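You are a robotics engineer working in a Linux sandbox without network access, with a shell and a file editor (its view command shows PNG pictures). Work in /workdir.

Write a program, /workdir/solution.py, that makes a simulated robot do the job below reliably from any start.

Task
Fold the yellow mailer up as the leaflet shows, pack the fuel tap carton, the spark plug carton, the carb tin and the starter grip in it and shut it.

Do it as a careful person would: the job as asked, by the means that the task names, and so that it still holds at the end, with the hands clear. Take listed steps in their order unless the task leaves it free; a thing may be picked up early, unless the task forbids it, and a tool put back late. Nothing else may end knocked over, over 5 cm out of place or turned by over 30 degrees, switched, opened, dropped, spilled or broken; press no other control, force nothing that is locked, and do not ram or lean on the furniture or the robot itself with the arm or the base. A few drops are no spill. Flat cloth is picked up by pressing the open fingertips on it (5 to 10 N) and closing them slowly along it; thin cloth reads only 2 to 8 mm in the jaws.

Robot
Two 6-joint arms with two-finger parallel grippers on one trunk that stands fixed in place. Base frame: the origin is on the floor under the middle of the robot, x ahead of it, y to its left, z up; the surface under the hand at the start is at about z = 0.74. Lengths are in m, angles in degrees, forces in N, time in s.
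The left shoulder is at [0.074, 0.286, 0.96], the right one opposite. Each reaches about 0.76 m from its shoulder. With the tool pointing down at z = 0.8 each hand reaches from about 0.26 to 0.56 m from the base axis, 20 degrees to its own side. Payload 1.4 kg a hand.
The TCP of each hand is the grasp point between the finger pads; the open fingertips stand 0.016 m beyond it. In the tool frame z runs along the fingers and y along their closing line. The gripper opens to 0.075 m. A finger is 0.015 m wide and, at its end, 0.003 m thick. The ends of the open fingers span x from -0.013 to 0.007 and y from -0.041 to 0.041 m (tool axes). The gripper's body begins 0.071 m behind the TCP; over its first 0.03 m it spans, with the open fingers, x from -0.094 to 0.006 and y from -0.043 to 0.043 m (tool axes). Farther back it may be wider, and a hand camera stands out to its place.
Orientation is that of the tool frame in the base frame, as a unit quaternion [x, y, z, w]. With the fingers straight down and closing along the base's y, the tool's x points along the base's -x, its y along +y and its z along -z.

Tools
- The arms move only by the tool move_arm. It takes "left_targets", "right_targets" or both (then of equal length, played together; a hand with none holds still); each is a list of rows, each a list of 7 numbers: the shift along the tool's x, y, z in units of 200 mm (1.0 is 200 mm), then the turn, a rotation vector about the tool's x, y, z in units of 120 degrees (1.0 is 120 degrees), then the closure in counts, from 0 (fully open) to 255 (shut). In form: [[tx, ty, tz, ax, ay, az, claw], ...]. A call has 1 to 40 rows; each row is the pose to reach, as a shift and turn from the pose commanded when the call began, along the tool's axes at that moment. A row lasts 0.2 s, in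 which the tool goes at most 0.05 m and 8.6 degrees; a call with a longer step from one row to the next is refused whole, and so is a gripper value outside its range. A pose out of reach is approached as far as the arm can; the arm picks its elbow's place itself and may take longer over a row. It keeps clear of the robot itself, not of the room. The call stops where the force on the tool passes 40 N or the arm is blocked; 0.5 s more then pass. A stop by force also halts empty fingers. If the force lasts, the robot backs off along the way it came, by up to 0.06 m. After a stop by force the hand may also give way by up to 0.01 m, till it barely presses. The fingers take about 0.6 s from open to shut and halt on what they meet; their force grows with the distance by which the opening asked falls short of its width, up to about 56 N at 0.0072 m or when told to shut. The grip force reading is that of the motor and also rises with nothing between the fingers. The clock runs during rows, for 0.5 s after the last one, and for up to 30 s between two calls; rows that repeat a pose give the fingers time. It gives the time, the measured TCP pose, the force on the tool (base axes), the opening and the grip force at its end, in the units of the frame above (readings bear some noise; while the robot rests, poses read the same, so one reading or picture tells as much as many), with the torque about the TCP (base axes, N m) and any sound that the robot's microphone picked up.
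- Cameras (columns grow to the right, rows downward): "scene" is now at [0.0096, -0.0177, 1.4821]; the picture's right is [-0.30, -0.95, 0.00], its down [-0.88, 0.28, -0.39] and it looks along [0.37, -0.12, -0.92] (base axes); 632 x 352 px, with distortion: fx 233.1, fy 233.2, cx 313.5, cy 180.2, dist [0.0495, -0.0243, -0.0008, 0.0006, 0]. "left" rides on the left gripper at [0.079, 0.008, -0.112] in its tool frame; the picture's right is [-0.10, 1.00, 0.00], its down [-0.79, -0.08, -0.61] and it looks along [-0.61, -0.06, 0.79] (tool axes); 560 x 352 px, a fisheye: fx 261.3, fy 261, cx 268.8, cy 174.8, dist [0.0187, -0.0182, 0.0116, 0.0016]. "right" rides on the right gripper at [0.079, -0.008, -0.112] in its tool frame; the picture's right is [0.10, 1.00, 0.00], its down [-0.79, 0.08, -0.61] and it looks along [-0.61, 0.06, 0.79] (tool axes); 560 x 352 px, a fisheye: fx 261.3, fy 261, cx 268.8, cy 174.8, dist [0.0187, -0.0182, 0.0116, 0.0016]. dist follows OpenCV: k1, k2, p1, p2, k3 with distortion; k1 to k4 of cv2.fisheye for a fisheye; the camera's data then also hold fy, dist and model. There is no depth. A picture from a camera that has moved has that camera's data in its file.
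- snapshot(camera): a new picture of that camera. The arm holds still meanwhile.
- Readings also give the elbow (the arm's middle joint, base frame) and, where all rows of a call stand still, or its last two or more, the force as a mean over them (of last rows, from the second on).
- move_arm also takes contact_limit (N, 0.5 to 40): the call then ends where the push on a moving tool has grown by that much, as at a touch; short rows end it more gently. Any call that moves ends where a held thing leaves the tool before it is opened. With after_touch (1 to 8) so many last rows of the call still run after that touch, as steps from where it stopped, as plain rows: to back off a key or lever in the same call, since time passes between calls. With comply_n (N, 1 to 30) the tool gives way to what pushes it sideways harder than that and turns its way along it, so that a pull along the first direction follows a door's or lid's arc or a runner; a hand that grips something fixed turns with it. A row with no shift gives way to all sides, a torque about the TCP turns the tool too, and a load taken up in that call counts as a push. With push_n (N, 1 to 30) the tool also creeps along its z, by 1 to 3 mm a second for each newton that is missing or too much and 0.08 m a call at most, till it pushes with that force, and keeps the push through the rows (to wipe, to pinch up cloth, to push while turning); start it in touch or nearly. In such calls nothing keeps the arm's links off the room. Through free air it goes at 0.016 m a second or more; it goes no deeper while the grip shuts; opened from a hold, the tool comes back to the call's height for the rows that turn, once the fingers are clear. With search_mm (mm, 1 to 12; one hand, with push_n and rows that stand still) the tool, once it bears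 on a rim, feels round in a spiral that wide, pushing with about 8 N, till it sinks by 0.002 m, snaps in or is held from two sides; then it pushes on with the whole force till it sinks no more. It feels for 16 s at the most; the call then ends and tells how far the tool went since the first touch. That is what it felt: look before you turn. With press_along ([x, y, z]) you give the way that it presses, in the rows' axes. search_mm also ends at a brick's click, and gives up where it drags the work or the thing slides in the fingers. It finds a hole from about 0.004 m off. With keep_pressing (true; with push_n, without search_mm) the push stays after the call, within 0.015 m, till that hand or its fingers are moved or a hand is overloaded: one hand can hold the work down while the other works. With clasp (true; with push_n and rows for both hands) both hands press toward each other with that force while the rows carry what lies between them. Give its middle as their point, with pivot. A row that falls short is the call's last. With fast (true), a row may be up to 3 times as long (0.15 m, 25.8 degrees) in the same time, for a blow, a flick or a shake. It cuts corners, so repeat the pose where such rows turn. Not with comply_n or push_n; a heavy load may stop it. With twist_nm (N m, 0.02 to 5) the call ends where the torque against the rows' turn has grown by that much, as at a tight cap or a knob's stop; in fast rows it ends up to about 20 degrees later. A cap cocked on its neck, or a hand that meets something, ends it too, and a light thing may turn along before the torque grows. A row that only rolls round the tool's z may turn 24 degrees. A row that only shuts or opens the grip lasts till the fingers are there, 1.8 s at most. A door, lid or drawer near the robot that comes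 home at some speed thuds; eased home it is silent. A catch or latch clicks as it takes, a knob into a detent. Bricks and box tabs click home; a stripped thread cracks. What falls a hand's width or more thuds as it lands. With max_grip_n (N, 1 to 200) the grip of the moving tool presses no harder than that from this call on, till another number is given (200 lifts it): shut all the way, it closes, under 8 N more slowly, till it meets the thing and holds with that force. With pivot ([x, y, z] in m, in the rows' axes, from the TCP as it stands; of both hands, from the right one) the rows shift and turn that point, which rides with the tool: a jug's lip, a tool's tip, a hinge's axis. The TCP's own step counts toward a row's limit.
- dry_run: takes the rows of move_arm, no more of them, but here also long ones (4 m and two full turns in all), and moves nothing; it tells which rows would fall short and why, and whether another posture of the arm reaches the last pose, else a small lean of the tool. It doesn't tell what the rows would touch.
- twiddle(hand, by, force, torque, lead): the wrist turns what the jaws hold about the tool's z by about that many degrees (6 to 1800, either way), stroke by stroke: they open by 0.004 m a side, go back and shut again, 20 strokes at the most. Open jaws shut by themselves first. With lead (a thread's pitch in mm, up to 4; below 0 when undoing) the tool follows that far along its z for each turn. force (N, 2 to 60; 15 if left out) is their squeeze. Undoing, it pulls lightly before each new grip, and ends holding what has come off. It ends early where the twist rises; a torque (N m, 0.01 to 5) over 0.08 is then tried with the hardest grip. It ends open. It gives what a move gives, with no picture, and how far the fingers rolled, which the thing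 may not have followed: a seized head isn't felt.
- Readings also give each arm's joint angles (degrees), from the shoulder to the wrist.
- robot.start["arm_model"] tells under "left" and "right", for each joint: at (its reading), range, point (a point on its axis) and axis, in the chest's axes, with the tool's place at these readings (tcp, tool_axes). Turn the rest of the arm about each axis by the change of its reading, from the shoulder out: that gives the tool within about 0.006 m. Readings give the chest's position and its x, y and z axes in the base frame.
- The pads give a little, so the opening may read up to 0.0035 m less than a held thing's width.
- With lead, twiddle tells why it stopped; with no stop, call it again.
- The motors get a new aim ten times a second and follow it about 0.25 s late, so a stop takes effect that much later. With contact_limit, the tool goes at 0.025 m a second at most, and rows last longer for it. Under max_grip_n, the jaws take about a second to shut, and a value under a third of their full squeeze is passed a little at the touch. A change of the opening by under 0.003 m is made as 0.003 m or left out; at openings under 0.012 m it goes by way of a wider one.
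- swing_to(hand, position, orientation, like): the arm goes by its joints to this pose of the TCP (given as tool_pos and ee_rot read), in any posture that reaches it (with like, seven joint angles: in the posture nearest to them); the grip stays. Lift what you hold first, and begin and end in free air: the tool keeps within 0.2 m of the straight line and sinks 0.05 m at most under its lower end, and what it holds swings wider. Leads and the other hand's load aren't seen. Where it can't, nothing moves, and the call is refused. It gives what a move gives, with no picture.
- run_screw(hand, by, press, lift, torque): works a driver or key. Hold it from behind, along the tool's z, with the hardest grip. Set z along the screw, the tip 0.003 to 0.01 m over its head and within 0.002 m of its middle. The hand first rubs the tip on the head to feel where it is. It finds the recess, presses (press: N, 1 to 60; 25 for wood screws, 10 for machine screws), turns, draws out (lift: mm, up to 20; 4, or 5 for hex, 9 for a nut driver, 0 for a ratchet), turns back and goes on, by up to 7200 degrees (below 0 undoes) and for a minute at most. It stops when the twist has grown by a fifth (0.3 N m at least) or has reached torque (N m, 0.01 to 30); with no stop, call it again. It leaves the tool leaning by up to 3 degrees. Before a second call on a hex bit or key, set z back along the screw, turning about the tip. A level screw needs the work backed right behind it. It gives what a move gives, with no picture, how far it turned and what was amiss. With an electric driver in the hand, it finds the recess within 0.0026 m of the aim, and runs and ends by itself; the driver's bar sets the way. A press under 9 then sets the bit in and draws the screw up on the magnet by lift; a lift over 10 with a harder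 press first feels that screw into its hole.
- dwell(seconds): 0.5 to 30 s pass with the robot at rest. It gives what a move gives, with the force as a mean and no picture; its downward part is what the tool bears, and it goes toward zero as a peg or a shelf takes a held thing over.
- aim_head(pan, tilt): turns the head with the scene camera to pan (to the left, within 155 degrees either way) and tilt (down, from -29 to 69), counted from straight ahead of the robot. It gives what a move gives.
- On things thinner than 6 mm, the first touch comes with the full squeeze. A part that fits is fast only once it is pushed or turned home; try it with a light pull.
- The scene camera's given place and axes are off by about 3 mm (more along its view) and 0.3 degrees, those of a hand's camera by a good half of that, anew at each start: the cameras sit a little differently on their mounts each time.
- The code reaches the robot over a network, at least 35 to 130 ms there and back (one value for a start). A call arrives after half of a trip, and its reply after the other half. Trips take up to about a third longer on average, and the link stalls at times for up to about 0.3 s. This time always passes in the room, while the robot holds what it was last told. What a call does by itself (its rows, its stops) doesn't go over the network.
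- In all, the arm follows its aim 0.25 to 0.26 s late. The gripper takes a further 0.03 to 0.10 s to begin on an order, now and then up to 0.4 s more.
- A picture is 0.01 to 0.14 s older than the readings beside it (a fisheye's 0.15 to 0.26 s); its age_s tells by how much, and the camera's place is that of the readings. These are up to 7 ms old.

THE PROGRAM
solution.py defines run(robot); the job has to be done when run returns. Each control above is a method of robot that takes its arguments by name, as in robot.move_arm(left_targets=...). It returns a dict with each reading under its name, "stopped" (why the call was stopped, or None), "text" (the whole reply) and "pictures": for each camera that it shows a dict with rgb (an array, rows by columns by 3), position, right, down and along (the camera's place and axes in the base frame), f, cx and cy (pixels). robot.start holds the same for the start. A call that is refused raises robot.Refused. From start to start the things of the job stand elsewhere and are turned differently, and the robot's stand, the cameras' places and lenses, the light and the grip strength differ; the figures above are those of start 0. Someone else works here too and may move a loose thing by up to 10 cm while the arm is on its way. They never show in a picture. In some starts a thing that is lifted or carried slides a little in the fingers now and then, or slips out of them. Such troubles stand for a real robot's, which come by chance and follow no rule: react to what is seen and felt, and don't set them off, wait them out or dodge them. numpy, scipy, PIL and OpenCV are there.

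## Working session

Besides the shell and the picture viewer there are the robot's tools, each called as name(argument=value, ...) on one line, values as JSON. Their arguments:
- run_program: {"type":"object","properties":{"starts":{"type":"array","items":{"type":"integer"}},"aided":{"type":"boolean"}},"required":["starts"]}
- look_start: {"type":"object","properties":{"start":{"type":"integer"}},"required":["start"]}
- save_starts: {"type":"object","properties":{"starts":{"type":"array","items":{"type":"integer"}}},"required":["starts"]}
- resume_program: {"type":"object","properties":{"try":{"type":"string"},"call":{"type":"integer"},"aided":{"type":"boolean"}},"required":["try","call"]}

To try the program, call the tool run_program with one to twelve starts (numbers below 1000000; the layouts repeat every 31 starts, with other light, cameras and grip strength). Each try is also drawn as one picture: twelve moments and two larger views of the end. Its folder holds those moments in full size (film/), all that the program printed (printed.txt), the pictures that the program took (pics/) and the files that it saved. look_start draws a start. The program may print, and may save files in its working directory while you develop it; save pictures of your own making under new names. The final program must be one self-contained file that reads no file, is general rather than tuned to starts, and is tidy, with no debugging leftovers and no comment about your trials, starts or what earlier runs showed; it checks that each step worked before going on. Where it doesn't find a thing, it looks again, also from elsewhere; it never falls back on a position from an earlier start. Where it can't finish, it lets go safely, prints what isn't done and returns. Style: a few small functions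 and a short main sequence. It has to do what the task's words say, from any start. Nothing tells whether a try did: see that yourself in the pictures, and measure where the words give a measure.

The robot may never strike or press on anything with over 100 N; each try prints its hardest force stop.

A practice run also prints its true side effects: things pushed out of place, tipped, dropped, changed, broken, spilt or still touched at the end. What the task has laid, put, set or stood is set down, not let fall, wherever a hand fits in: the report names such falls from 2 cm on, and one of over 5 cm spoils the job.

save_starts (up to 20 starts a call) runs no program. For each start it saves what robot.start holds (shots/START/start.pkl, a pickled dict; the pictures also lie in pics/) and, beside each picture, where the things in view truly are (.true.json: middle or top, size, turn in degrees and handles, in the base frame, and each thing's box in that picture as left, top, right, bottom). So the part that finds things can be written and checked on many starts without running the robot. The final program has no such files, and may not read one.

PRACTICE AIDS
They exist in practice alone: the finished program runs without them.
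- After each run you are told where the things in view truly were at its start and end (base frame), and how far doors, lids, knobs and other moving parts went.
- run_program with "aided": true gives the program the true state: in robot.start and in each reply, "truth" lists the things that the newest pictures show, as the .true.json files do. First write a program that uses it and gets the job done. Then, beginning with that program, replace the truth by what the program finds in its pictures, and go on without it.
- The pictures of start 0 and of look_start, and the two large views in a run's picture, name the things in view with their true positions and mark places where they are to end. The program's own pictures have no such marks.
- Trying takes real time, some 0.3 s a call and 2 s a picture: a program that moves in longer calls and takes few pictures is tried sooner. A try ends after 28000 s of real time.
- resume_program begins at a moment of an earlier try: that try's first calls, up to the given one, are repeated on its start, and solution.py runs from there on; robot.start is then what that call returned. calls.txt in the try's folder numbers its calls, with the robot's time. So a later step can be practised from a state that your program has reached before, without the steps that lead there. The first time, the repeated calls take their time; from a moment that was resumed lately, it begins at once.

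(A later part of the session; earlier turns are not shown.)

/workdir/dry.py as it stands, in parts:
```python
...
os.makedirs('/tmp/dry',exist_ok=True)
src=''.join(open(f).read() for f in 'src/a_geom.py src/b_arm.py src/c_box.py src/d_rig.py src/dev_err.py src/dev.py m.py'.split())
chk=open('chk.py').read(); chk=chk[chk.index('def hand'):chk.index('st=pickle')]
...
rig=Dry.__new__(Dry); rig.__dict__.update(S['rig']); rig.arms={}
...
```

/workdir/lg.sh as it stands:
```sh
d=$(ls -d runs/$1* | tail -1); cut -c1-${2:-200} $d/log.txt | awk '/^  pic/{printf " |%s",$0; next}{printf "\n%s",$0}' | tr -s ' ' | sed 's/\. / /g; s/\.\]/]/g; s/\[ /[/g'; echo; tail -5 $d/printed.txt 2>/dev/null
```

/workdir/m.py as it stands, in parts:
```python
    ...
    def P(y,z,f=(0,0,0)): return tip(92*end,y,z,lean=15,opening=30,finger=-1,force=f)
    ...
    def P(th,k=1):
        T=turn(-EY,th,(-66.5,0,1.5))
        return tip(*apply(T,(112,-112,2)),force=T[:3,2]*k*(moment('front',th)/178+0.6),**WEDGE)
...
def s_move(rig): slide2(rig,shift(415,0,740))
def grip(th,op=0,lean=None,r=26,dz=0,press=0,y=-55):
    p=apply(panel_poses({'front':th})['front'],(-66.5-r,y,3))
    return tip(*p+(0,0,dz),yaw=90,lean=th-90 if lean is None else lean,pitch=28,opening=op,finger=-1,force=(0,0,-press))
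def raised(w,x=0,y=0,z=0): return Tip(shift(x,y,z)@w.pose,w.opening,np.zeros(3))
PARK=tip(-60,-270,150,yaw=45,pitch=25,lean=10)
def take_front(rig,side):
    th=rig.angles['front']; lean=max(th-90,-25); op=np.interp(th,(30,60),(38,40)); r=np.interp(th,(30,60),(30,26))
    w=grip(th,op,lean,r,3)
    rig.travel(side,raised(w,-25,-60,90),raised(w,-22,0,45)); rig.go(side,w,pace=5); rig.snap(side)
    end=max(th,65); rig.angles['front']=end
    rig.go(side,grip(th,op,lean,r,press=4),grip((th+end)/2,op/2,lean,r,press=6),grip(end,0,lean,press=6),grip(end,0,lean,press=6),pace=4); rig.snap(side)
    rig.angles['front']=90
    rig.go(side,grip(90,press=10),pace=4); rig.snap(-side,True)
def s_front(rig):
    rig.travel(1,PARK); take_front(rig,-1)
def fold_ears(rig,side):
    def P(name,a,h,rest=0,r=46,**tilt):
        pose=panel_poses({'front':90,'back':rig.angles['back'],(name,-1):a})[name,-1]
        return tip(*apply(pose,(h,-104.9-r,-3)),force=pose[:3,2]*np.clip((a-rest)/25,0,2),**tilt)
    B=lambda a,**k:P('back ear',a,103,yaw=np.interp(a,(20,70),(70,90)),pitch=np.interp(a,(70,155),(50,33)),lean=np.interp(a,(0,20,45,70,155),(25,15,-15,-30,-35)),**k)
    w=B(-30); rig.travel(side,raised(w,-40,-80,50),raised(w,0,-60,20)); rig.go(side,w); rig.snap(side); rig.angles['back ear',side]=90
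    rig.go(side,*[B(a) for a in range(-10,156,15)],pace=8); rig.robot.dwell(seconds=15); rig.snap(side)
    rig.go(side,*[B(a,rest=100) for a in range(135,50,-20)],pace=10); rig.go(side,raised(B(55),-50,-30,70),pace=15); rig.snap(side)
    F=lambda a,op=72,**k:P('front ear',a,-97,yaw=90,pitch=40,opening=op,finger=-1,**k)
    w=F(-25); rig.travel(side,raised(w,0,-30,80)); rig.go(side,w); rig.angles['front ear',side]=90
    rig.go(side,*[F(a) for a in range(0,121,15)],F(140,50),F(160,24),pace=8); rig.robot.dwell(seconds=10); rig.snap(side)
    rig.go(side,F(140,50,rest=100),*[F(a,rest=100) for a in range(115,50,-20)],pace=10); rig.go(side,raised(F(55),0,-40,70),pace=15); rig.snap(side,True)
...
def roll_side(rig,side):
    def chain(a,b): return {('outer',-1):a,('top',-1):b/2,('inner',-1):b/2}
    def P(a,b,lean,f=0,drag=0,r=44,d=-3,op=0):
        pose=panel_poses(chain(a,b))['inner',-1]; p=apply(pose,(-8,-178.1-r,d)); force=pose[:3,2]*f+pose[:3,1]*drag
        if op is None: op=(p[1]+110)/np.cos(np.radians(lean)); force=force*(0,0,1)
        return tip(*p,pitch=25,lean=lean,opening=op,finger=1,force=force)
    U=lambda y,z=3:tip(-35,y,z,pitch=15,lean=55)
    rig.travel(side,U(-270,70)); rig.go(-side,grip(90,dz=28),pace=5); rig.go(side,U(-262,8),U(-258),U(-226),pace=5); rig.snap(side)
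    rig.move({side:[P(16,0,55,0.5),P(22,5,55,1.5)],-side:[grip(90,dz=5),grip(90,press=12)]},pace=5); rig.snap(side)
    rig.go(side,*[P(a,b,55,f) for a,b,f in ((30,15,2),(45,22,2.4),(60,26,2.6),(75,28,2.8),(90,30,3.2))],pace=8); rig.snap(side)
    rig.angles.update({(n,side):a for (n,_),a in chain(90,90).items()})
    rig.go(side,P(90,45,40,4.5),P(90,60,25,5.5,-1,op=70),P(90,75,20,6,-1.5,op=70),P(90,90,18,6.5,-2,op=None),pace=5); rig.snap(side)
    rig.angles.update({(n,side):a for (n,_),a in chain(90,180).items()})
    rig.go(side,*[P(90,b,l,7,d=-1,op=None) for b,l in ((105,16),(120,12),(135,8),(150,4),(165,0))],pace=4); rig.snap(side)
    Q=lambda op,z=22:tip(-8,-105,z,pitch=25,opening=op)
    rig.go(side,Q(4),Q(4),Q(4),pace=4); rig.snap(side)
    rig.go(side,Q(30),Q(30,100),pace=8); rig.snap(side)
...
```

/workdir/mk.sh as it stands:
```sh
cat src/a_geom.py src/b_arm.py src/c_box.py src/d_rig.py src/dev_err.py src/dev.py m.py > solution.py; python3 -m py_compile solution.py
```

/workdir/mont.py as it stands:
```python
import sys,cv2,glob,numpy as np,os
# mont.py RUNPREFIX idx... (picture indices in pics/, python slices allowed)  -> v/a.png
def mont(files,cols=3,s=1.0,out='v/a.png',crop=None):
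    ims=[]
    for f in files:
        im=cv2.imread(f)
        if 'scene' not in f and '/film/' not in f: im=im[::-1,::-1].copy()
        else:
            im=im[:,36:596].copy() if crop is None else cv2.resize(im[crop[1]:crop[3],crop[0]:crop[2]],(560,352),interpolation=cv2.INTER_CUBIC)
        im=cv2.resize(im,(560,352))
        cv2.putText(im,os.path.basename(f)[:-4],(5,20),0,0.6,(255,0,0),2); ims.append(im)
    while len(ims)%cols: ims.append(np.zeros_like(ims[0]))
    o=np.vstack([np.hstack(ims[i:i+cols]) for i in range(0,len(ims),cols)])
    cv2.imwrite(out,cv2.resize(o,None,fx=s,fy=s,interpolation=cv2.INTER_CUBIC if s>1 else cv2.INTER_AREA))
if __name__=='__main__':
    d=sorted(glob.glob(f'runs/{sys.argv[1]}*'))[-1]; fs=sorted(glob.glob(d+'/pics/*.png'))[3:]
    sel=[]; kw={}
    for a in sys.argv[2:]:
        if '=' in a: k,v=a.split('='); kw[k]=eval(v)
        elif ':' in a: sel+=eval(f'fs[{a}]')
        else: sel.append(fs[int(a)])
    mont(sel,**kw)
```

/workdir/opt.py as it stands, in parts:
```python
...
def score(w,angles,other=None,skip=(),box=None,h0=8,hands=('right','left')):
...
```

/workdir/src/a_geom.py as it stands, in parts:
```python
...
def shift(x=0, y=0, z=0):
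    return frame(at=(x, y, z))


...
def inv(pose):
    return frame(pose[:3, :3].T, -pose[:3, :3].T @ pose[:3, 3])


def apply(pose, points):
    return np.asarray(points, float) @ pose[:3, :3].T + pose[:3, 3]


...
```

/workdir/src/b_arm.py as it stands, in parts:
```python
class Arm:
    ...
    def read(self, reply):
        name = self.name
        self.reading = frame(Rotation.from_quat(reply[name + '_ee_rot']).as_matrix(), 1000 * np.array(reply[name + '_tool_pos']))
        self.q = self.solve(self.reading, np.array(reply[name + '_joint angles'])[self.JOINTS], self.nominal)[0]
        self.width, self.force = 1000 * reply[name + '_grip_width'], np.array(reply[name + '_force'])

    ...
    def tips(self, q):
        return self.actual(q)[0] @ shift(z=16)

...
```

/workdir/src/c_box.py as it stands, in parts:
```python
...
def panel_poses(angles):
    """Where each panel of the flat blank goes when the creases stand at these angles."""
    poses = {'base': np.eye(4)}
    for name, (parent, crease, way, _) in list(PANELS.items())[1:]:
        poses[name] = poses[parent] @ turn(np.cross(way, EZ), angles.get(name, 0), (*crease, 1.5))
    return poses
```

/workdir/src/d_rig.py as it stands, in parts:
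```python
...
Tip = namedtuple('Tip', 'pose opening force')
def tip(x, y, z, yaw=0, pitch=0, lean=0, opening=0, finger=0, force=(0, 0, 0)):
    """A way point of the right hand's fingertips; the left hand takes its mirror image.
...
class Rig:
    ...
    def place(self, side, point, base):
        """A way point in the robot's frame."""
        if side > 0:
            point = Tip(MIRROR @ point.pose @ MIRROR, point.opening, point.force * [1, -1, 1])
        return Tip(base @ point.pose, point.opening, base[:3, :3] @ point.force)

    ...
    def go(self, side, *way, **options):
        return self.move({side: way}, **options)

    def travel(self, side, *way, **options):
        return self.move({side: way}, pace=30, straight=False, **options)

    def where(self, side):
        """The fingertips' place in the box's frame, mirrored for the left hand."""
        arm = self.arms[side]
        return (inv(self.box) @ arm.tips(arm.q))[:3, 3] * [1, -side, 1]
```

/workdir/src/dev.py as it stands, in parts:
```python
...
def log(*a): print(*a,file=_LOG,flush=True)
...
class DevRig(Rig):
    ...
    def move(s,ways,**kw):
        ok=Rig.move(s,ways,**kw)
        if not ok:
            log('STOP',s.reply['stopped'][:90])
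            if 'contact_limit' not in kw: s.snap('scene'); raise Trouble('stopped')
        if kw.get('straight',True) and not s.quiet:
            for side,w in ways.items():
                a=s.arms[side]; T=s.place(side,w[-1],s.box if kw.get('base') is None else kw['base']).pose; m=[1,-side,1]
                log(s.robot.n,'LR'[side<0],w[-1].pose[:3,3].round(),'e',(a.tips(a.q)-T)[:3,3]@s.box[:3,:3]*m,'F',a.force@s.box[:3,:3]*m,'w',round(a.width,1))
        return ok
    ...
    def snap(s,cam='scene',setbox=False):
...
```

```bash
cd /workdir; sed -i 's/\[3:\]$/[(0 if "resumed" else 3):]/' mont.py; sh lg.sh 036; cat runs/036*/printed.txt | tail -5; ls runs/036*/pics
```

```text
79 L [0 -190 3] e [0.3 -0.6 -1.5] F [-1 -0.1 6.7] w 0.0
79 R [0 -190 3] e [1.4 -0.2 -0.5] F [-0.2 0.1 6.2] w 0.0
81 L [-30 -220 130] e [0.2 0.9 -1.6] F [-0.6 0.6 -0.3] w 0.0
81 R [-30 -220 130] e [0.4 0.1 -2.2] F [3 -0.7 -0.3] w 0.0 | pic0 box[-1 -3 0 0 0] | pic1 
== stage 6 s_move done at call 84
87 R [-109 -55 13] e [-0.5 -0.3 -0.2] F [-0.9 1 0.1] w 38.0 | pic2 back=85 lid=13
STOP stopped in row 6 (right hand): the force on the tool passed its limit at 40 N (the reading | pic3 
TROUBLE stopped
114_left.json
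114_left.png
115_right.json
115_right.png
121_right.json
121_right.png
123_scene.json
123_scene.png
```

View /workdir/runs/036_start20/film.png

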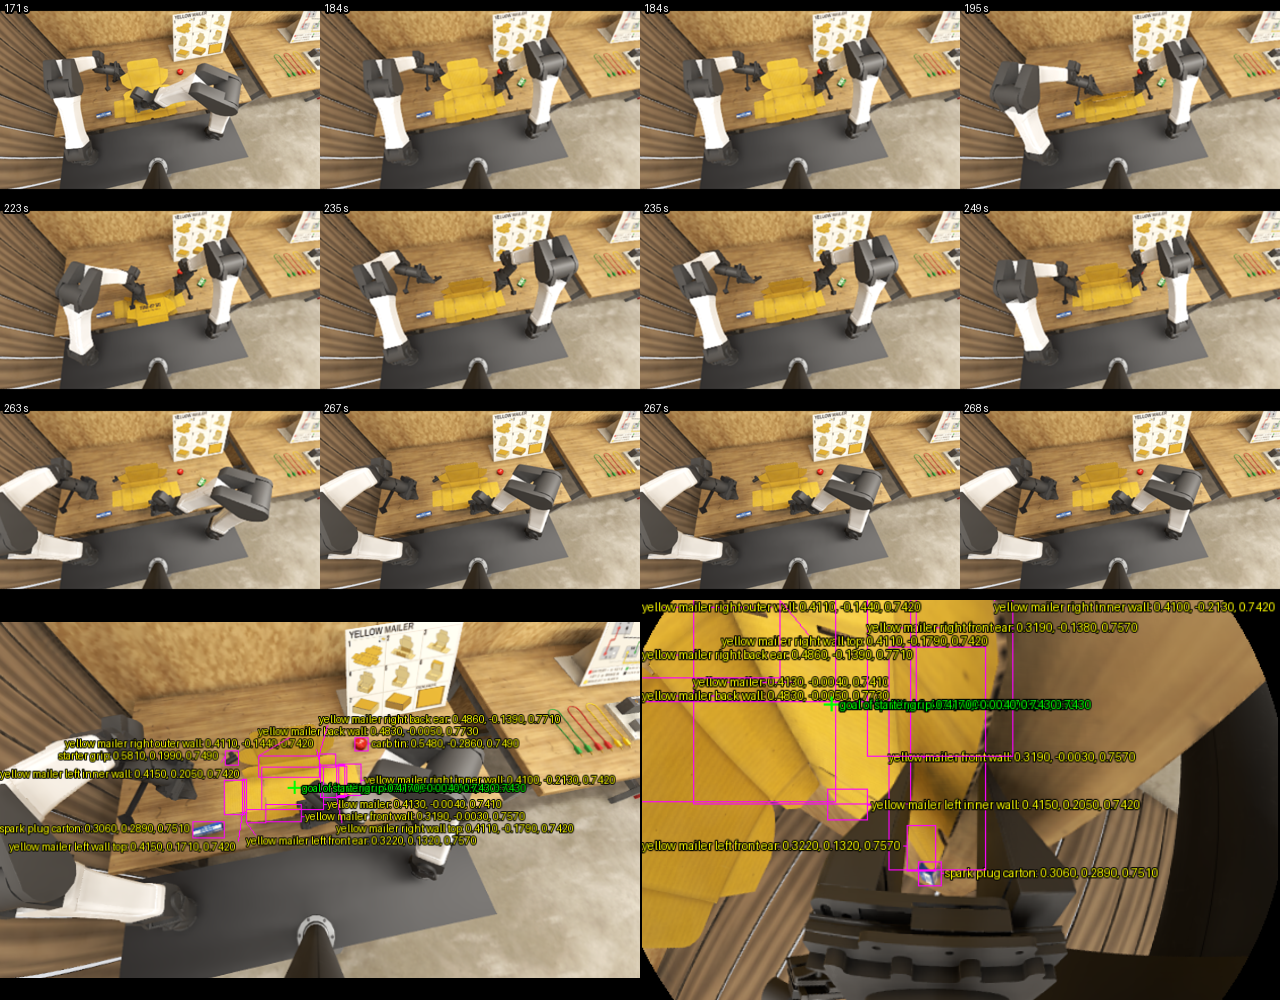

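```bash
cd /workdir; python3 - <<'E'
s=open('src/dev.py').read()
s=s.replace("log('STOP',s.reply['stopped'][:90])","log('STOP',s.reply['stopped'][:400],*[(s.where(k),s.arms[k].force,s.arms[k].width,s.arms[k].q) for k in ways])")
open('src/dev.py','w').write(s)
s=open('m.py').read()
s=s.replace("rig.go(side,grip(th,op,lean,r,press=4),grip((th+end)/2,op/2,lean,r,press=6),grip(end,0,lean,press=6),grip(end,0,lean,press=6),pace=4); rig.snap(side)",
"""for w in (grip(th,op,lean,r,press=2),grip(th,op,lean,r,press=4),grip(th+5,op-8,lean,r,press=5),grip((th+end)/2,op/2,lean,r,press=6),grip(end,0,lean,press=6),grip(end,0,lean,press=6)): rig.go(side,w,pace=4)
    rig.snap(side)""")
open('m.py','w').write(s)
E
sed -i 's/cut -c1-${2:-200}/cut -c1-${2:-600}/' lg.sh; sh mk.sh; python3 mont.py 036 2 cols=1 s=1.5
```

```text
(no output)
```

resume_program(try="runs/036_start20", call=84, aided=true)

```text
start 20: the program ran to its end; ended at 269 s after 8 calls; force stops 1, the hardest at 40 N; side effects: kit mailer front is still touched; picture: runs/037_start20/film.png
truly, at the start (base frame, m): yellow mailer middle [0.411, -0.061, 0.741], turned -89.0 degrees; fuel tap carton middle [0.423, -0.414, 0.751], turned -45.0 degrees; yellow mailer inside top [0.415, -0.061, 0.743], turned -89.0 degrees; spark plug carton middle [0.306, 0.289, 0.751], turned 96.0 degrees; carb tin middle [0.548, -0.286, 0.749], turned -132.0 degrees; starter grip middle [0.581, 0.199, 0.749], turned 118.0 degrees; yellow mailer left front ear middle [0.312, 0.072, 0.741], turned to -0.0 degrees (shut 90.0, open 0.0); yellow mailer front wall middle [0.313, -0.063, 0.741], turned to 0.0 degrees (shut 90.0, open 0.0); yellow mailer left outer wall middle [0.409, 0.079, 0.741],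 turned to 0.0 degrees (shut 90.0, open 0.0); yellow mailer left wall top middle [0.408, 0.114, 0.741], turned to 0.0 degrees (shut 90.0, open 0.0); yellow mailer left inner wall middle [0.408, 0.148, 0.741], turned to 0.0 degrees (shut 90.0, open 0.0); yellow mailer right front ear middle [0.316, -0.198, 0.741], turned to -0.0 degrees (shut 90.0, open 0.0); yellow mailer right outer wall middle [0.413, -0.201, 0.741], turned to 0.0 degrees (shut 90.0, open 0.0); yellow mailer right wall top middle [0.414, -0.236, 0.741], turned to 0.0 degrees (shut 90.0, open 0.0); yellow mailer left back ear middle [0.506, 0.075, 0.741], turned to 0.0 degrees (shut 90.0, open 0.0); yellow mailer right inner wall middle [0.414, -0.27, 0.741], turned to 0.0 degrees (shut 90.0, open 0.0)
truly, at the end (base frame, m): yellow mailer middle [0.412, -0.004, 0.741], turned -91.0 degrees; fuel tap carton middle [0.423, -0.414, 0.751], turned -45.0 degrees; yellow mailer inside top [0.416, -0.004, 0.743], turned -91.0 degrees; spark plug carton middle [0.306, 0.289, 0.751], turned 96.0 degrees; carb tin middle [0.548, -0.286, 0.749], turned -132.0 degrees; starter grip middle [0.581, 0.199, 0.749], turned 118.0 degrees; yellow mailer front wall middle [0.319, -0.003, 0.757], turned to 29.8 degrees (shut 90.0, open 0.0); yellow mailer right front ear middle [0.318, -0.138, 0.757], turned to 0.1 degrees (shut 90.0, open 0.0); yellow mailer right outer wall middle [0.411, -0.144, 0.742], turned to 0.0 degrees (shut 90.0, open 0.0); yellow mailer right wall top middle [0.41, -0.179, 0.742], turned to -0.1 degrees (shut 90.0, open 0.0); yellow mailer left inner wall middle [0.415, 0.205, 0.742], turned to 0.1 degrees (shut 90.0, open 0.0); yellow mailer right inner wall middle [0.41, -0.213, 0.742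], turned to 0.1 degrees (shut 90.0, open 0.0); yellow mailer back wall middle [0.483, -0.005, 0.773], turned to 82.8 degrees (shut 90.0, open 0.0); yellow mailer left front ear middle [0.321, 0.132, 0.757], turned to 0.1 degrees (shut 90.0, open 0.0); yellow mailer right back ear middle [0.486, -0.14, 0.771], turned to -8.6 degrees (shut 90.0, open 0.0); yellow mailer left wall top middle [0.414, 0.171, 0.742], turned to -0.1 degrees (shut 90.0, open 0.0)
truly, parts that move: yellow mailer left front ear turns from 90 (shut) to 0 (open) degrees: -0 at the start, -0 to 0.1 on the way, 0.1 at the end; yellow mailer front wall turns from 90 (shut) to 0 (open) degrees: 0 at the start, 0 to 30.4 on the way, 29.8 at the end; yellow mailer left outer wall turns from 90 (shut) to 0 (open) degrees: 0 at the start, 0 to 0 on the way, 0 at the end; yellow mailer left wall top turns from 90 (shut) to 0 (open) degrees: 0 at the start, -0.2 to 1.3 on the way, -0.1 at the end; yellow mailer left inner wall turns from 90 (shut) to 0 (open) degrees: 0 at the start, 0 to 1.3 on the way, 0.1 at the end; yellow mailer right front ear turns from 90 (shut) to 0 (open) degrees: -0 at the start, -0 to 0.1 on the way, 0.1 at the end; yellow mailer right outer wall turns from 90 (shut) to 0 (open) degrees: 0 at the start, 0 to 0.1 on the way, 0 at the end; yellow mailer right wall top turns from 90 (shut) to 0 (open) degrees: 0 at the start, -0.7 to 0 on the way, -0.1 at the end
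```

```bash
cd /workdir; sh lg.sh 037
```

```text
87 R [-109 -55 13] e [-0.4 -0.7 -0.1] F [-0.5 -0.9 1.8] w 38.0 | pic0 back=85 lid=13
89 R [-109 -55 10] e [-1.4 -0.2 2.3] F [-2.8 -1.6 7.3] w 37.8
90 R [-109 -55 10] e [-1.6 -0.3 1.9] F [-2.7 -2 10.1] w 37.8
STOP stopped in row 2 (right hand): the force on the tool passed its limit at 40 N (the readings are from after the stop); the commanded pose is now the measured one (array([-107.1, -53.2, 13.4]), array([-0.1, -0.5, 1.2]), 29.8, array([51.1, 19.5, 150.3, -30.2, 89.6, -45.2])) | pic1 box[-2 -1 0 -1 0] back=83
TROUBLE stopped
```

View /workdir/v/a.png

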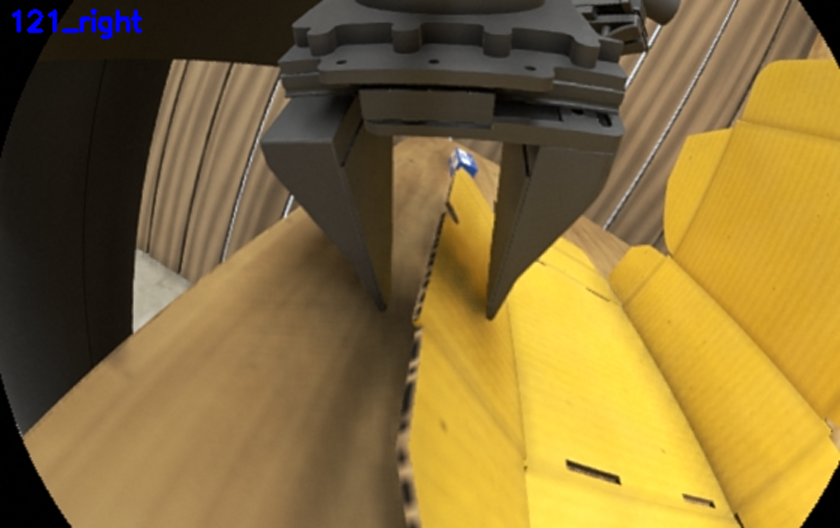

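```bash
cd /workdir; python3 - <<'E'
s=open('m.py').read()
a=s.index('def take_front'); b=s.index('def s_front')
s=s[:a]+'''def take_front(rig,side):
    th=rig.angles['front']; lean=max(th-90,-25); op=np.interp(th,(30,60),(32,40)); r=34
    w=grip(th,op,lean,r,4)
    rig.travel(side,raised(w,-25,-60,90),raised(w,-20,0,42)); rig.go(side,w,pace=5); rig.snap(side)
    end=max(th,65); rig.angles['front']=end
    rig.go(side,grip(th,op/2+3,lean,r,3),grip((th+end)/2,op/3,lean,r,press=2),grip(end,0,lean,r,press=4),grip(end,0,lean,r,press=4),pace=4)
    rig.snap(side)
    rig.angles['front']=90
    rig.go(side,grip(90,press=10),pace=4); rig.snap(-side,True)
'''+s[b:]
s=s.replace("def grip(th,op=0,lean=None,r=26","def grip(th,op=0,lean=None,r=34")
open('m.py','w').write(s)
E
sh mk.sh
```

```text
(no output)
```

resume_program(try="runs/036_start20", call=84, aided=true)

```text
start 20: the program ran to its end; ended at 365 s after 44 calls; force stops 0; side effects: kit mailer front is still touched; picture: runs/038_start20/film.png
truly, at the start (base frame, m): yellow mailer middle [0.411, -0.061, 0.741], turned -89.0 degrees; fuel tap carton middle [0.423, -0.414, 0.751], turned -45.0 degrees; yellow mailer inside top [0.415, -0.061, 0.743], turned -89.0 degrees; spark plug carton middle [0.306, 0.289, 0.751], turned 96.0 degrees; carb tin middle [0.548, -0.286, 0.749], turned -132.0 degrees; starter grip middle [0.581, 0.199, 0.749], turned 118.0 degrees; yellow mailer left front ear middle [0.312, 0.072, 0.741], turned to -0.0 degrees (shut 90.0, open 0.0); yellow mailer front wall middle [0.313, -0.063, 0.741], turned to 0.0 degrees (shut 90.0, open 0.0); yellow mailer left outer wall middle [0.409, 0.079, 0.741], turned to 0.0 degrees (shut 90.0, open 0.0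); yellow mailer left wall top middle [0.408, 0.114, 0.741], turned to 0.0 degrees (shut 90.0, open 0.0); yellow mailer left inner wall middle [0.408, 0.148, 0.741], turned to 0.0 degrees (shut 90.0, open 0.0); yellow mailer right front ear middle [0.316, -0.198, 0.741], turned to -0.0 degrees (shut 90.0, open 0.0); yellow mailer right outer wall middle [0.413, -0.201, 0.741], turned to 0.0 degrees (shut 90.0, open 0.0); yellow mailer right wall top middle [0.414, -0.236, 0.741], turned to 0.0 degrees (shut 90.0, open 0.0); yellow mailer left back ear middle [0.506, 0.075, 0.741], turned to 0.0 degrees (shut 90.0, open 0.0); yellow mailer right inner wall middle [0.414, -0.27, 0.741], turned to 0.0 degrees (shut 90.0, open 0.0)
truly, at the end (base frame, m): yellow mailer middle [0.441, -0.002, 0.741], turned -91.0 degrees; yellow mailer inside top [0.445, -0.002, 0.743], turned -91.0 degrees; spark plug carton middle [0.306, 0.289, 0.751], turned 96.0 degrees; carb tin middle [0.548, -0.286, 0.749], turned -132.0 degrees; starter grip middle [0.581, 0.199, 0.749], turned 118.0 degrees; yellow mailer front wall middle [0.372, -0.001, 0.773], turned to 86.7 degrees (shut 90.0, open 0.0); yellow mailer left front ear middle [0.405, 0.104, 0.773], turned to 89.3 degrees (shut 90.0, open 0.0); yellow mailer right front ear middle [0.37, -0.136, 0.772], turned to 0.1 degrees (shut 90.0, open 0.0); yellow mailer left lid wing middle [0.517, 0.104, 0.87], turned to 61.3 degrees (shut 90.0, open 0.0); yellow mailer right outer wall middle [0.438, -0.142, 0.742], turned to 0.5 degrees (shut 90.0, open 0.0); yellow mailer left outer wall middle [0.444, 0.138, 0.742], turned to 0.0 degrees (shut 90.0, open 0.0); yellow mailer left wall top middle [0.445, 0.172, 0.743], turned to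 24.3 degrees (shut 90.0, open 0.0); yellow mailer left back ear middle [0.518, 0.131, 0.771], turned to 3.1 degrees (shut 90.0, open 0.0); yellow mailer left inner wall middle [0.445, 0.204, 0.757], turned to -0.7 degrees (shut 90.0, open 0.0); yellow mailer right wall top middle [0.437, -0.177, 0.742], turned to -0.1 degrees (shut 90.0, open 0.0); yellow mailer back wall middle [0.517, -0.004, 0.772], turned to 71.8 degrees (shut 90.0, open 0.0)
truly, parts that move: yellow mailer left front ear turns from 90 (shut) to 0 (open) degrees: -0 at the start, -0 to 163.3 on the way, 89.3 at the end; yellow mailer front wall turns from 90 (shut) to 0 (open) degrees: 0 at the start, 0 to 87.3 on the way, 86.7 at the end; yellow mailer left outer wall turns from 90 (shut) to 0 (open) degrees: 0 at the start, 0 to 2.6 on the way, 0 at the end; yellow mailer left wall top turns from 90 (shut) to 0 (open) degrees: 0 at the start, -0.1 to 28.4 on the way, 24.3 at the end; yellow mailer left inner wall turns from 90 (shut) to 0 (open) degrees: 0 at the start, -0.7 to 13.2 on the way, -0.7 at the end; yellow mailer right front ear turns from 90 (shut) to 0 (open) degrees: -0 at the start, -0 to 0.1 on the way, 0.1 at the end; yellow mailer right outer wall turns from 90 (shut) to 0 (open) degrees: 0 at the start, 0 to 0.6 on the way, 0.5 at the end; yellow mailer right wall top turns from 90 (shut) to 0 (open) degrees: 0 at the start, -0.1 to 0 on the way, -0.1 at the end
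```

```bash
cd /workdir; sh lg.sh 038
```

```text
87 R [-110 -55 17] e [-0.6 -1.4 -0.4] F [-0.5 -0.8 1.8] w 31.9 | pic0 back=85 lid=13
89 R [-80 -55 33] e [2.8 6.9 4 ] F [-2.1 0.7 4 ] w 2.7 | pic1 box[11 6 0 -1 0] front=62 back=83
91 R [-65 -55 36] e [4.7 5.6 5.2] F [-1.7 0.3 9.6] w 2.9 | pic2 box[12 6 0 -1 0] front=86
== stage 7 s_front done at call 93
95 L [98 -142 35] e [0.2 -0.3 -2.4] F [1.2 -0.8 -0.9] w 0.0 | pic3 
97 L [47 -65 41] e [10.8 2.4 11.4] F [0.2 -1.6 0.6] w 0.0 | pic4 box[-2 -3 0 1 0] LBe=3 Lw=81 back=71 lid=11
100 L [45 -135 48] e [-0.3 1.6 0.5] F [-2.3 0 1.5] w 0.0
101 L [-5 -165 118] e [1 0.2 -0.6] F [1.2 -0 -0.2] w 0.0 | pic5 box[-2 -3 0 1 0] Lw=61
104 L [-126 -145 32] e [0.7 0.6 0.9] F [-0.6 0.4 1 ] w 71.6
105 L [-59 -63 32] e [-10.9 -0.9 -0.3] F [0.7 -0.8 0.8] w 23.8 | pic6 box[-2 -3 0 1 0] LFe=163
108 L [-67 -135 32] e [0.3 -1.1 -0.7] F [1.7 0.6 -0.9] w 71.6
109 L [-67 -175 102] e [-2.8 -0.5 -2.6] F [1.2 0.9 -0.8] w 71.6 | pic7 box[-2 -3 0 1 0] LFe=98
== stage 8 s_ears done at call 111
113 R [-65 -55 64] e [1 2.7 0.2] F [-0.1 0.6 0 ] w 2.7
114 L [-35 -226 3] e [1.6 -6.5 -1.7] F [-0.3 -3.6 0.5] w 0.0 | pic8 box[4 1 11 0 8] front=81 Lo=2
116 L [-8 -214 44] e [-3.8 0.5 -4.8] F [0.5 -0.3 -3 ] w 0.0
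116 R [-65 -55 36] e [7.6 -0.4 4.9] F [-0.8 -0.3 13.8] w 2.7 | pic9 box[17 -2 1 -1 0] Li=13 front=87 Lt=28
118 L [-8 -88 112] e [-8.6 5.7 -2.7] F [0.7 -0.9 0.3] w 0.0 | pic10 box[17 -2 0 -1 0] Lt=24 Li=0
120 L [-8 -85 66] e [-24.3 -16.1 -22.3] F [0.8 0.5 1.8] w 53.2 | pic11 box[17 -2 0 -1 0]
122 L [-8 -99 24] e [-5 -2.3 -4.2] F [-0.5 -0.9 0.1] w 22.2 | pic12 box[17 -2 0 -1 0]
124 L [-8 -105 22] e [-1.9 0.2 -2.9] F [0.8 -0.3 -1 ] w 4.4 | pic13 box[17 -2 0 -1 0] LFe=89
126 L [-8 -105 100] e [0.4 0.3 -3.8] F [0.1 -0.7 -0.1] w 30.2 | pic14 box[17 -2 0 -1 0]
== stage 9 s_side done at call 128
```

```bash
cd /workdir; python3 mont.py 038 1 3 4 6 8 9 cols=3
```

```text
(no output)
```

View /workdir/v/a.png

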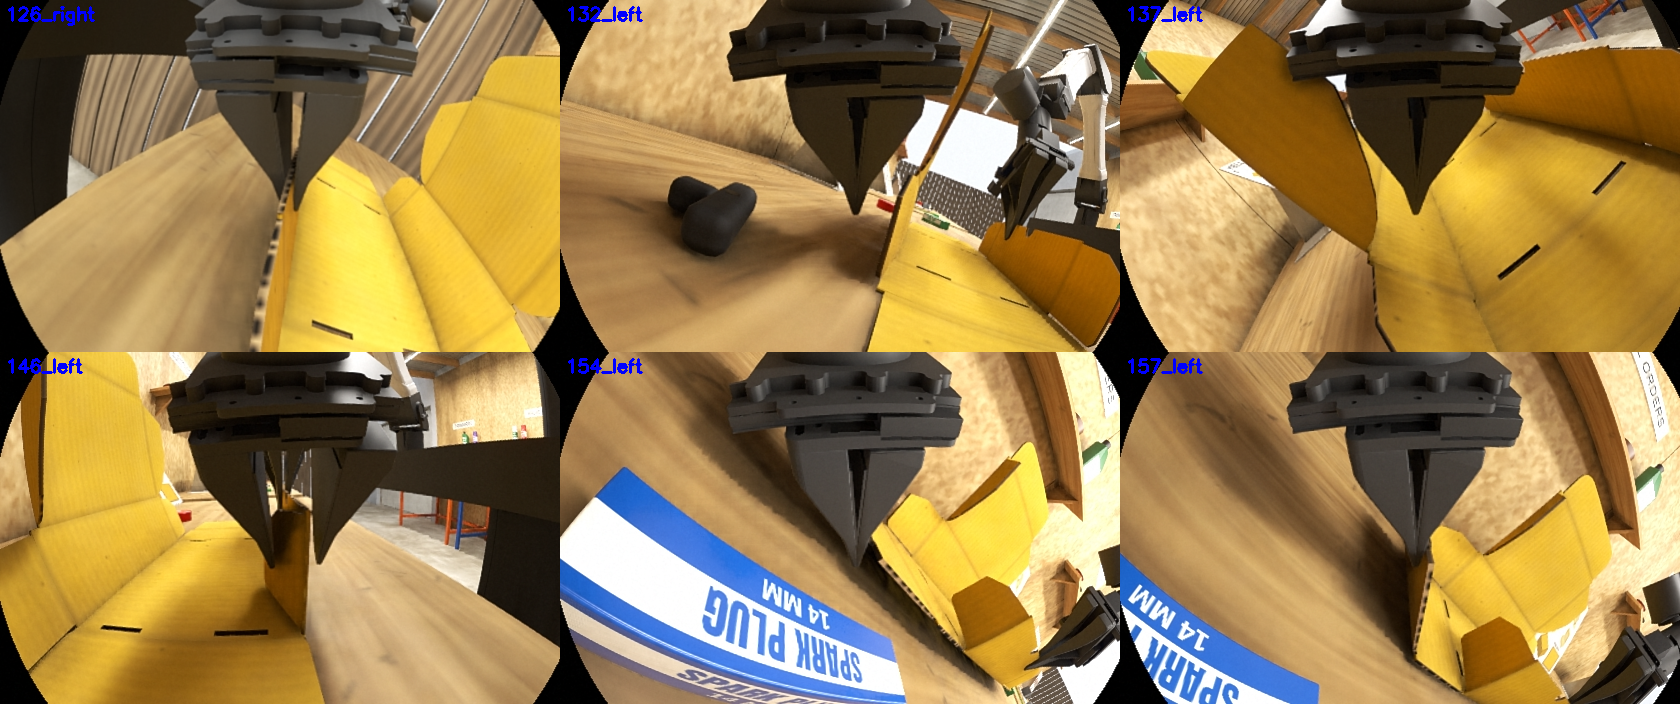

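```bash
cd /workdir; cat >> opt.py <<'E'
def path(name,fn,steps,grid,bonus=lambda k:0,opts={}):
    "fn(step,**kw)->(Tip,angles); widest path over the grid"
    from scipy import ndimage as ni
    keys=list(grid); shape=[len(grid[k]) for k in keys]; S=[];K=[]
    for s in steps:
        R=[]
        for v in itertools.product(*grid.values()):
            sc=score(*fn(s,**dict(zip(keys,v))),**opts); sc={k:x+bonus(k) for k,x in sc.items()}; k=min(sc,key=sc.get); R.append((sc[k],k))
        S.append(np.array([r[0] for r in R]).reshape(shape)); K.append(np.array([r[1] for r in R]).reshape(shape))
    C=[np.exp(-np.clip(s,-30,30)/5) for s in S]; V=[C[0]]
    for c in C[1:]: V.append(c+ni.minimum_filter(V[-1],3,mode='nearest'))
    i=np.unravel_index(V[-1].argmin(),shape); out=[]
    for n in range(len(steps))[::-1]:
        out.append(f'{steps[n]}:{tuple(grid[k][j] for k,j in zip(keys,i))}{S[n][i]:.0f}{K[n][i]}')
        if n:
            sl=tuple(slice(max(0,j-1),j+2) for j in i); sub=V[n-1][sl]; d=np.unravel_index(sub.argmin(),sub.shape); i=tuple(s.start+j for s,j in zip(sl,d))
    print(name,keys,*out[::-1],sep='\n  ')
E
cat > t.py <<'E'
exec(open('opt.py').read())
A={'back':85,'lid':13,'front':88,('wing',-1):6}
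BOX=shift(415,0,740)
H=tip(-66,-55,36,yaw=90,pitch=28)
def E(a,**t):
    ang={**A,('back ear',-1):a}; pose=panel_poses(ang)['back ear',-1]
    return tip(*apply(pose,(103,-149,-4)),**t),ang
path('be',E,(-15,5,25,45,60,75,90,105,120,135,150,158),dict(yaw=(0,18,36,54,72,90),pitch=(0,12,24,36,44,52),lean=(-40,-30,-15,0,15,30,45,58)),lambda k:14*(k=='RBe:f')+6*(k=='back:f'),dict(other=H,h0=26))
E
time python3 t.py
```

```text
be
  ['yaw', 'pitch', 'lean']
  -15:(0, 24, 58)24RBe:f
  5:(18, 12, 45)25RBe:f
  25:(36, 24, 58)29RBe:f
  45:(36, 24, 58)31Rw:f
  60:(18, 36, 58)30RBe:f
  75:(0, 44, 45)26RBe:f
  90:(0, 52, 30)21RFe:b
  105:(0, 52, 15)23RFe:b
  120:(0, 52, 0)26front:c
  135:(0, 52, 0)21armsr
  150:(0, 52, 0)15front:c
  158:(0, 52, 0)10front:c
real	0m46.500s
user	0m46.558s
sys	0m0.076s
```

```bash
cd /workdir; python3 - <<'E'
s=open('src/d_rig.py').read()
s+='''
    def aim(self, side):
        """The way point that this hand was last sent to."""
        arm = self.arms[side]
        q, force, opening = arm.aim
        return self.place(side, Tip(inv(self.box) @ arm.tips(q), opening, force @ self.box[:3, :3]), np.eye(4))
'''
open('src/d_rig.py','w').write(s)
s=open('m.py').read()
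a=s.index("    B=lambda a,**k:P('back ear'"); b=s.index("    w=B(-30)")
s=s[:a]+"    B=lambda a,**k:P('back ear',a,103,pitch=np.interp(a,(0,60,90),(15,36,52)),lean=np.interp(a,(60,120),(56,0)),**k)\n"+s[b:]
s=s.replace("rig.go(side,raised(B(55),-50,-30,70),pace=15)","rig.go(side,raised(B(55),-40,-50,60),pace=15)")
s=s.replace("rig.travel(side,U(-270,70)); rig.go(-side,grip(90,dz=28),pace=5)","H=rig.aim(-side); rig.travel(side,U(-270,70)); rig.go(-side,raised(H,z=28),pace=5)")
s=s.replace("-side:[grip(90,dz=5),grip(90,press=12)]","-side:[raised(H,z=5),H]")
s=s.replace("rig.go(side,grip(90,press=10),pace=4)","rig.go(side,grip(93,press=10),pace=4)")
open('m.py','w').write(s)
E
python3 dry.py 038 8 | head -30; sh mk.sh
```

```text
== s_ears
L[  98. -202.   55.] 12  
L[  98. -142.   35.] 8  
L[ 47. -65.  41.] 33   L:LBe=-1f@24
L[  36. -135.   42.] 17   L:LBe=-1f@6
L[  -4. -185.  102.] 6  
L[-126. -175.  112.] 19  
L[-126. -145.   32.] 11  
L[-59. -63.  32.] 23   L:LFe=-1f@18 L:front=-1f@22
L[ -67. -135.   32.] 9   L:LFe=-1f@2
L[ -67. -175.  102.] 6  
== s_side
L[ -35. -270.   70.] 16  
R[-76. -62.  64.] 8   R:front=-1f@2
L[ -35. -226.    3.] 22   L:Li=-1f@20
L[  -8. -214.   44.] R[-76. -62.  36.] 16   R:front=-1f@6 L:Li=2f@0
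L[ -8. -88. 112.] 22  
L[ -8. -85.  66.] 16   L:Lo=1f@15 L:Lt=3f@15 L:Li=6f@15
L[ -8. -99.  24.] 14   L:Lo=0f@13 L:Lt=0f@13 L:LFe=4f@13
L[  -8. -105.   22.] 4   L:Lo=-1f@0 L:Lt=-1f@0 L:Li=0f@2 L:LFe=0f@2 L:LBe=4f@2
L[  -8. -105.  100.] 11  
```

resume_program(try="runs/038_start20", call=93, aided=true)

```text
start 20: the program ran to its end; ended at 367 s after 34 calls; force stops 0; side effects: kit mailer front is still touched; kit mailer left inner is still touched; picture: runs/039_start20/film.png
truly, at the start (base frame, m): yellow mailer middle [0.411, -0.061, 0.741], turned -89.0 degrees; fuel tap carton middle [0.423, -0.414, 0.751], turned -45.0 degrees; yellow mailer inside top [0.415, -0.061, 0.743], turned -89.0 degrees; spark plug carton middle [0.306, 0.289, 0.751], turned 96.0 degrees; carb tin middle [0.548, -0.286, 0.749], turned -132.0 degrees; starter grip middle [0.581, 0.199, 0.749], turned 118.0 degrees; yellow mailer left front ear middle [0.312, 0.072, 0.741], turned to -0.0 degrees (shut 90.0, open 0.0); yellow mailer front wall middle [0.313, -0.063, 0.741], turned to 0.0 degrees (shut 90.0, open 0.0); yellow mailer left outer wall middle [0.409, 0.079, 0.741], turned to 0.0 degrees (shut 90.0, open 0.0); yellow mailer left wall top middle [0.408, 0.114, 0.741], turned to 0.0 degrees (shut 90.0, open 0.0); yellow mailer left inner wall middle [0.408, 0.148, 0.741], turned to 0.0 degrees (shut 90.0, open 0.0); yellow mailer right front ear middle [0.316, -0.198, 0.741], turned to -0.0 degrees (shut 90.0, open 0.0); yellow mailer right outer wall middle [0.413, -0.201, 0.741], turned to 0.0 degrees (shut 90.0, open 0.0); yellow mailer right wall top middle [0.414, -0.236, 0.741], turned to 0.0 degrees (shut 90.0, open 0.0);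 yellow mailer left back ear middle [0.506, 0.075, 0.741], turned to 0.0 degrees (shut 90.0, open 0.0); yellow mailer right inner wall middle [0.414, -0.27, 0.741], turned to 0.0 degrees (shut 90.0, open 0.0)
truly, at the end (base frame, m): yellow mailer middle [0.434, -0.004, 0.742], turned -91.0 degrees; fuel tap carton middle [0.423, -0.414, 0.751], turned -45.0 degrees; yellow mailer inside top [0.438, -0.004, 0.744], turned -91.0 degrees; spark plug carton middle [0.306, 0.289, 0.751], turned 96.0 degrees; carb tin middle [0.548, -0.286, 0.749], turned -132.0 degrees; starter grip middle [0.581, 0.199, 0.749], turned 118.0 degrees; yellow mailer left inner wall middle [0.435, 0.091, 0.813], turned to 77.2 degrees (shut 90.0, open 0.0); yellow mailer left wall top middle [0.436, 0.123, 0.806], turned to 23.8 degrees (shut 90.0, open 0.0); yellow mailer left front ear middle [0.396, 0.097, 0.775], turned to 99.0 degrees (shut 90.0, open 0.0); yellow mailer left outer wall middle [0.436, 0.114, 0.773], turned to 72.6 degrees (shut 90.0, open 0.0); yellow mailer front wall middle [0.365, -0.003, 0.774], turned to 86.1 degrees (shut 90.0, open 0.0); yellow mailer right front ear middle [0.363, -0.138, 0.772], turned to 0.1 degrees (shut 90.0, open 0.0); yellow mailer left back ear middle [0.481, 0.101, 0.779], turned to 88.4 degrees (shut 90.0, open 0.0); yellow mailer left lid wing middle [0.518, 0.115, 0.87], turned to 8.2 degrees (shut 90.0, open 0.0); yellow mailer right outer wall middle [0.431, -0.144, 0.742], turned to 0.8 degrees (shut 90.0, open 0.0); yellow mailer right wall top middle [0.431, -0.179, 0.742], turned to -0.1 degrees (shut 90.0, open 0.0)
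truly, parts that move: yellow mailer left front ear turns from 90 (shut) to 0 (open) degrees: -0 at the start, -0 to 165.6 on the way, 99 at the end; yellow mailer front wall turns from 90 (shut) to 0 (open) degrees: 0 at the start, 0 to 87 on the way, 86.1 at the end; yellow mailer left outer wall turns from 90 (shut) to 0 (open) degrees: 0 at the start, 0 to 90.7 on the way, 72.6 at the end; yellow mailer left wall top turns from 90 (shut) to 0 (open) degrees: 0 at the start, -0.1 to 34.7 on the way, 23.8 at the end; yellow mailer left inner wall turns from 90 (shut) to 0 (open) degrees: 0 at the start, 0 to 108.1 on the way, 77.2 at the end; yellow mailer right front ear turns from 90 (shut) to 0 (open) degrees: -0 at the start, -0 to 0.1 on the way, 0.1 at the end; yellow mailer right outer wall turns from 90 (shut) to 0 (open) degrees: 0 at the start, 0 to 0.8 on the way, 0.8 at the end; yellow mailer right wall top turns from 90 (shut) to 0 (open) degrees: 0 at the start, -0.1 to 0 on the way, -0.1 at the end
```

```bash
cd /workdir; sh lg.sh 039
```

```text
95 L [98 -142 35] e [2.5 -1 3.5] F [0.8 0.2 0.4] w 0.0 | pic0 
97 L [47 -65 41] e [7.6 5.3 7.6] F [-1.9 -0.8 0.6] w 0.0 | pic1 LBe=153 back=69
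100 L [47 -135 48] e [-0.5 0.5 0.7] F [0.1 -0 1.2] w 0.0
101 L [7 -185 108] e [-0.1 1.7 -0.7] F [0.8 0.3 -1.3] w 0.0 | pic2 LBe=92
104 L [-126 -145 32] e [1.5 0.8 1.3] F [-0.6 -1.4 0.9] w 72.4
105 L [-59 -63 32] e [-9.5 0.6 -0.7] F [0.1 -1.6 0.5] w 24.5 | pic3 LFe=166
108 L [-67 -135 32] e [-0.7 0.6 -1.5] F [1.2 -0.3 -1.2] w 71.6
109 L [-67 -175 102] e [-1.6 0.5 -2.1] F [-0.9 0.6 -1.5] w 71.6 | pic4 LFe=99
== stage 8 s_ears done at call 111
113 R [-77 -61 64] e [4.7 3.5 0.4] F [1.2 1.7 1.1] w 2.7
114 L [-35 -226 3] e [0.5 -3.8 -1.6] F [0.3 -3.5 0.2] w 0.0 | pic5 box[-4 -3 11 0 9] front=79
116 L [-8 -214 44] e [-0.2 -0.5 -0.3] F [0.3 -2.2 -1.6] w 0.0
116 R [-77 -61 36] e [9.6 -0 5.3] F [0.3 -1 14 ] w 2.9 | pic6 box[7 -9 0 -2 0] Li=8 front=87 Lt=9 Lo=16 back=72
118 L [-8 -88 112] e [-3.8 1.1 -1.2] F [1 -1.6 1.2] w 0.0 | pic7 box[7 -9 0 -2 0] Lo=91
120 L [-8 -85 66] e [-6.9 1.7 -3.4] F [1 0.1 4.5] w 53.4 | pic8 box[7 -9 0 -2 0] Lt=35 Li=59 Lo=89
122 L [-8 -99 24] e [-6.1 19.1 25.4] F [-7.3 -6.4 17.7] w 41.0 | pic9 box[7 -9 0 -2 0] Li=106 Lt=11 LBe=90 back=73
124 L [-8 -105 22] e [-4.6 21.9 27.2] F [-6.9 -3 15.7] w 38.8 | pic10 box[7 -10 0 -2 0] Li=108
STOP stopped in row 9 (left hand): the held thing left the tool; the commanded pose is now the measured one (array([-10.6, -101.7, 78.3]), array([-0.3, 0.5, 0.8]), 29.6, array([32.5, 21.4, 113.6, 18.8, 101.6, 31.5])) | pic11 box[8 -7 1 -1 0] Li=77 Lt=24 Lo=73 back=75
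TROUBLE stopped
```

```bash
cd /workdir; python3 mont.py 039 1 6 7 8 9 11 cols=3
```

```text
(no output)
```

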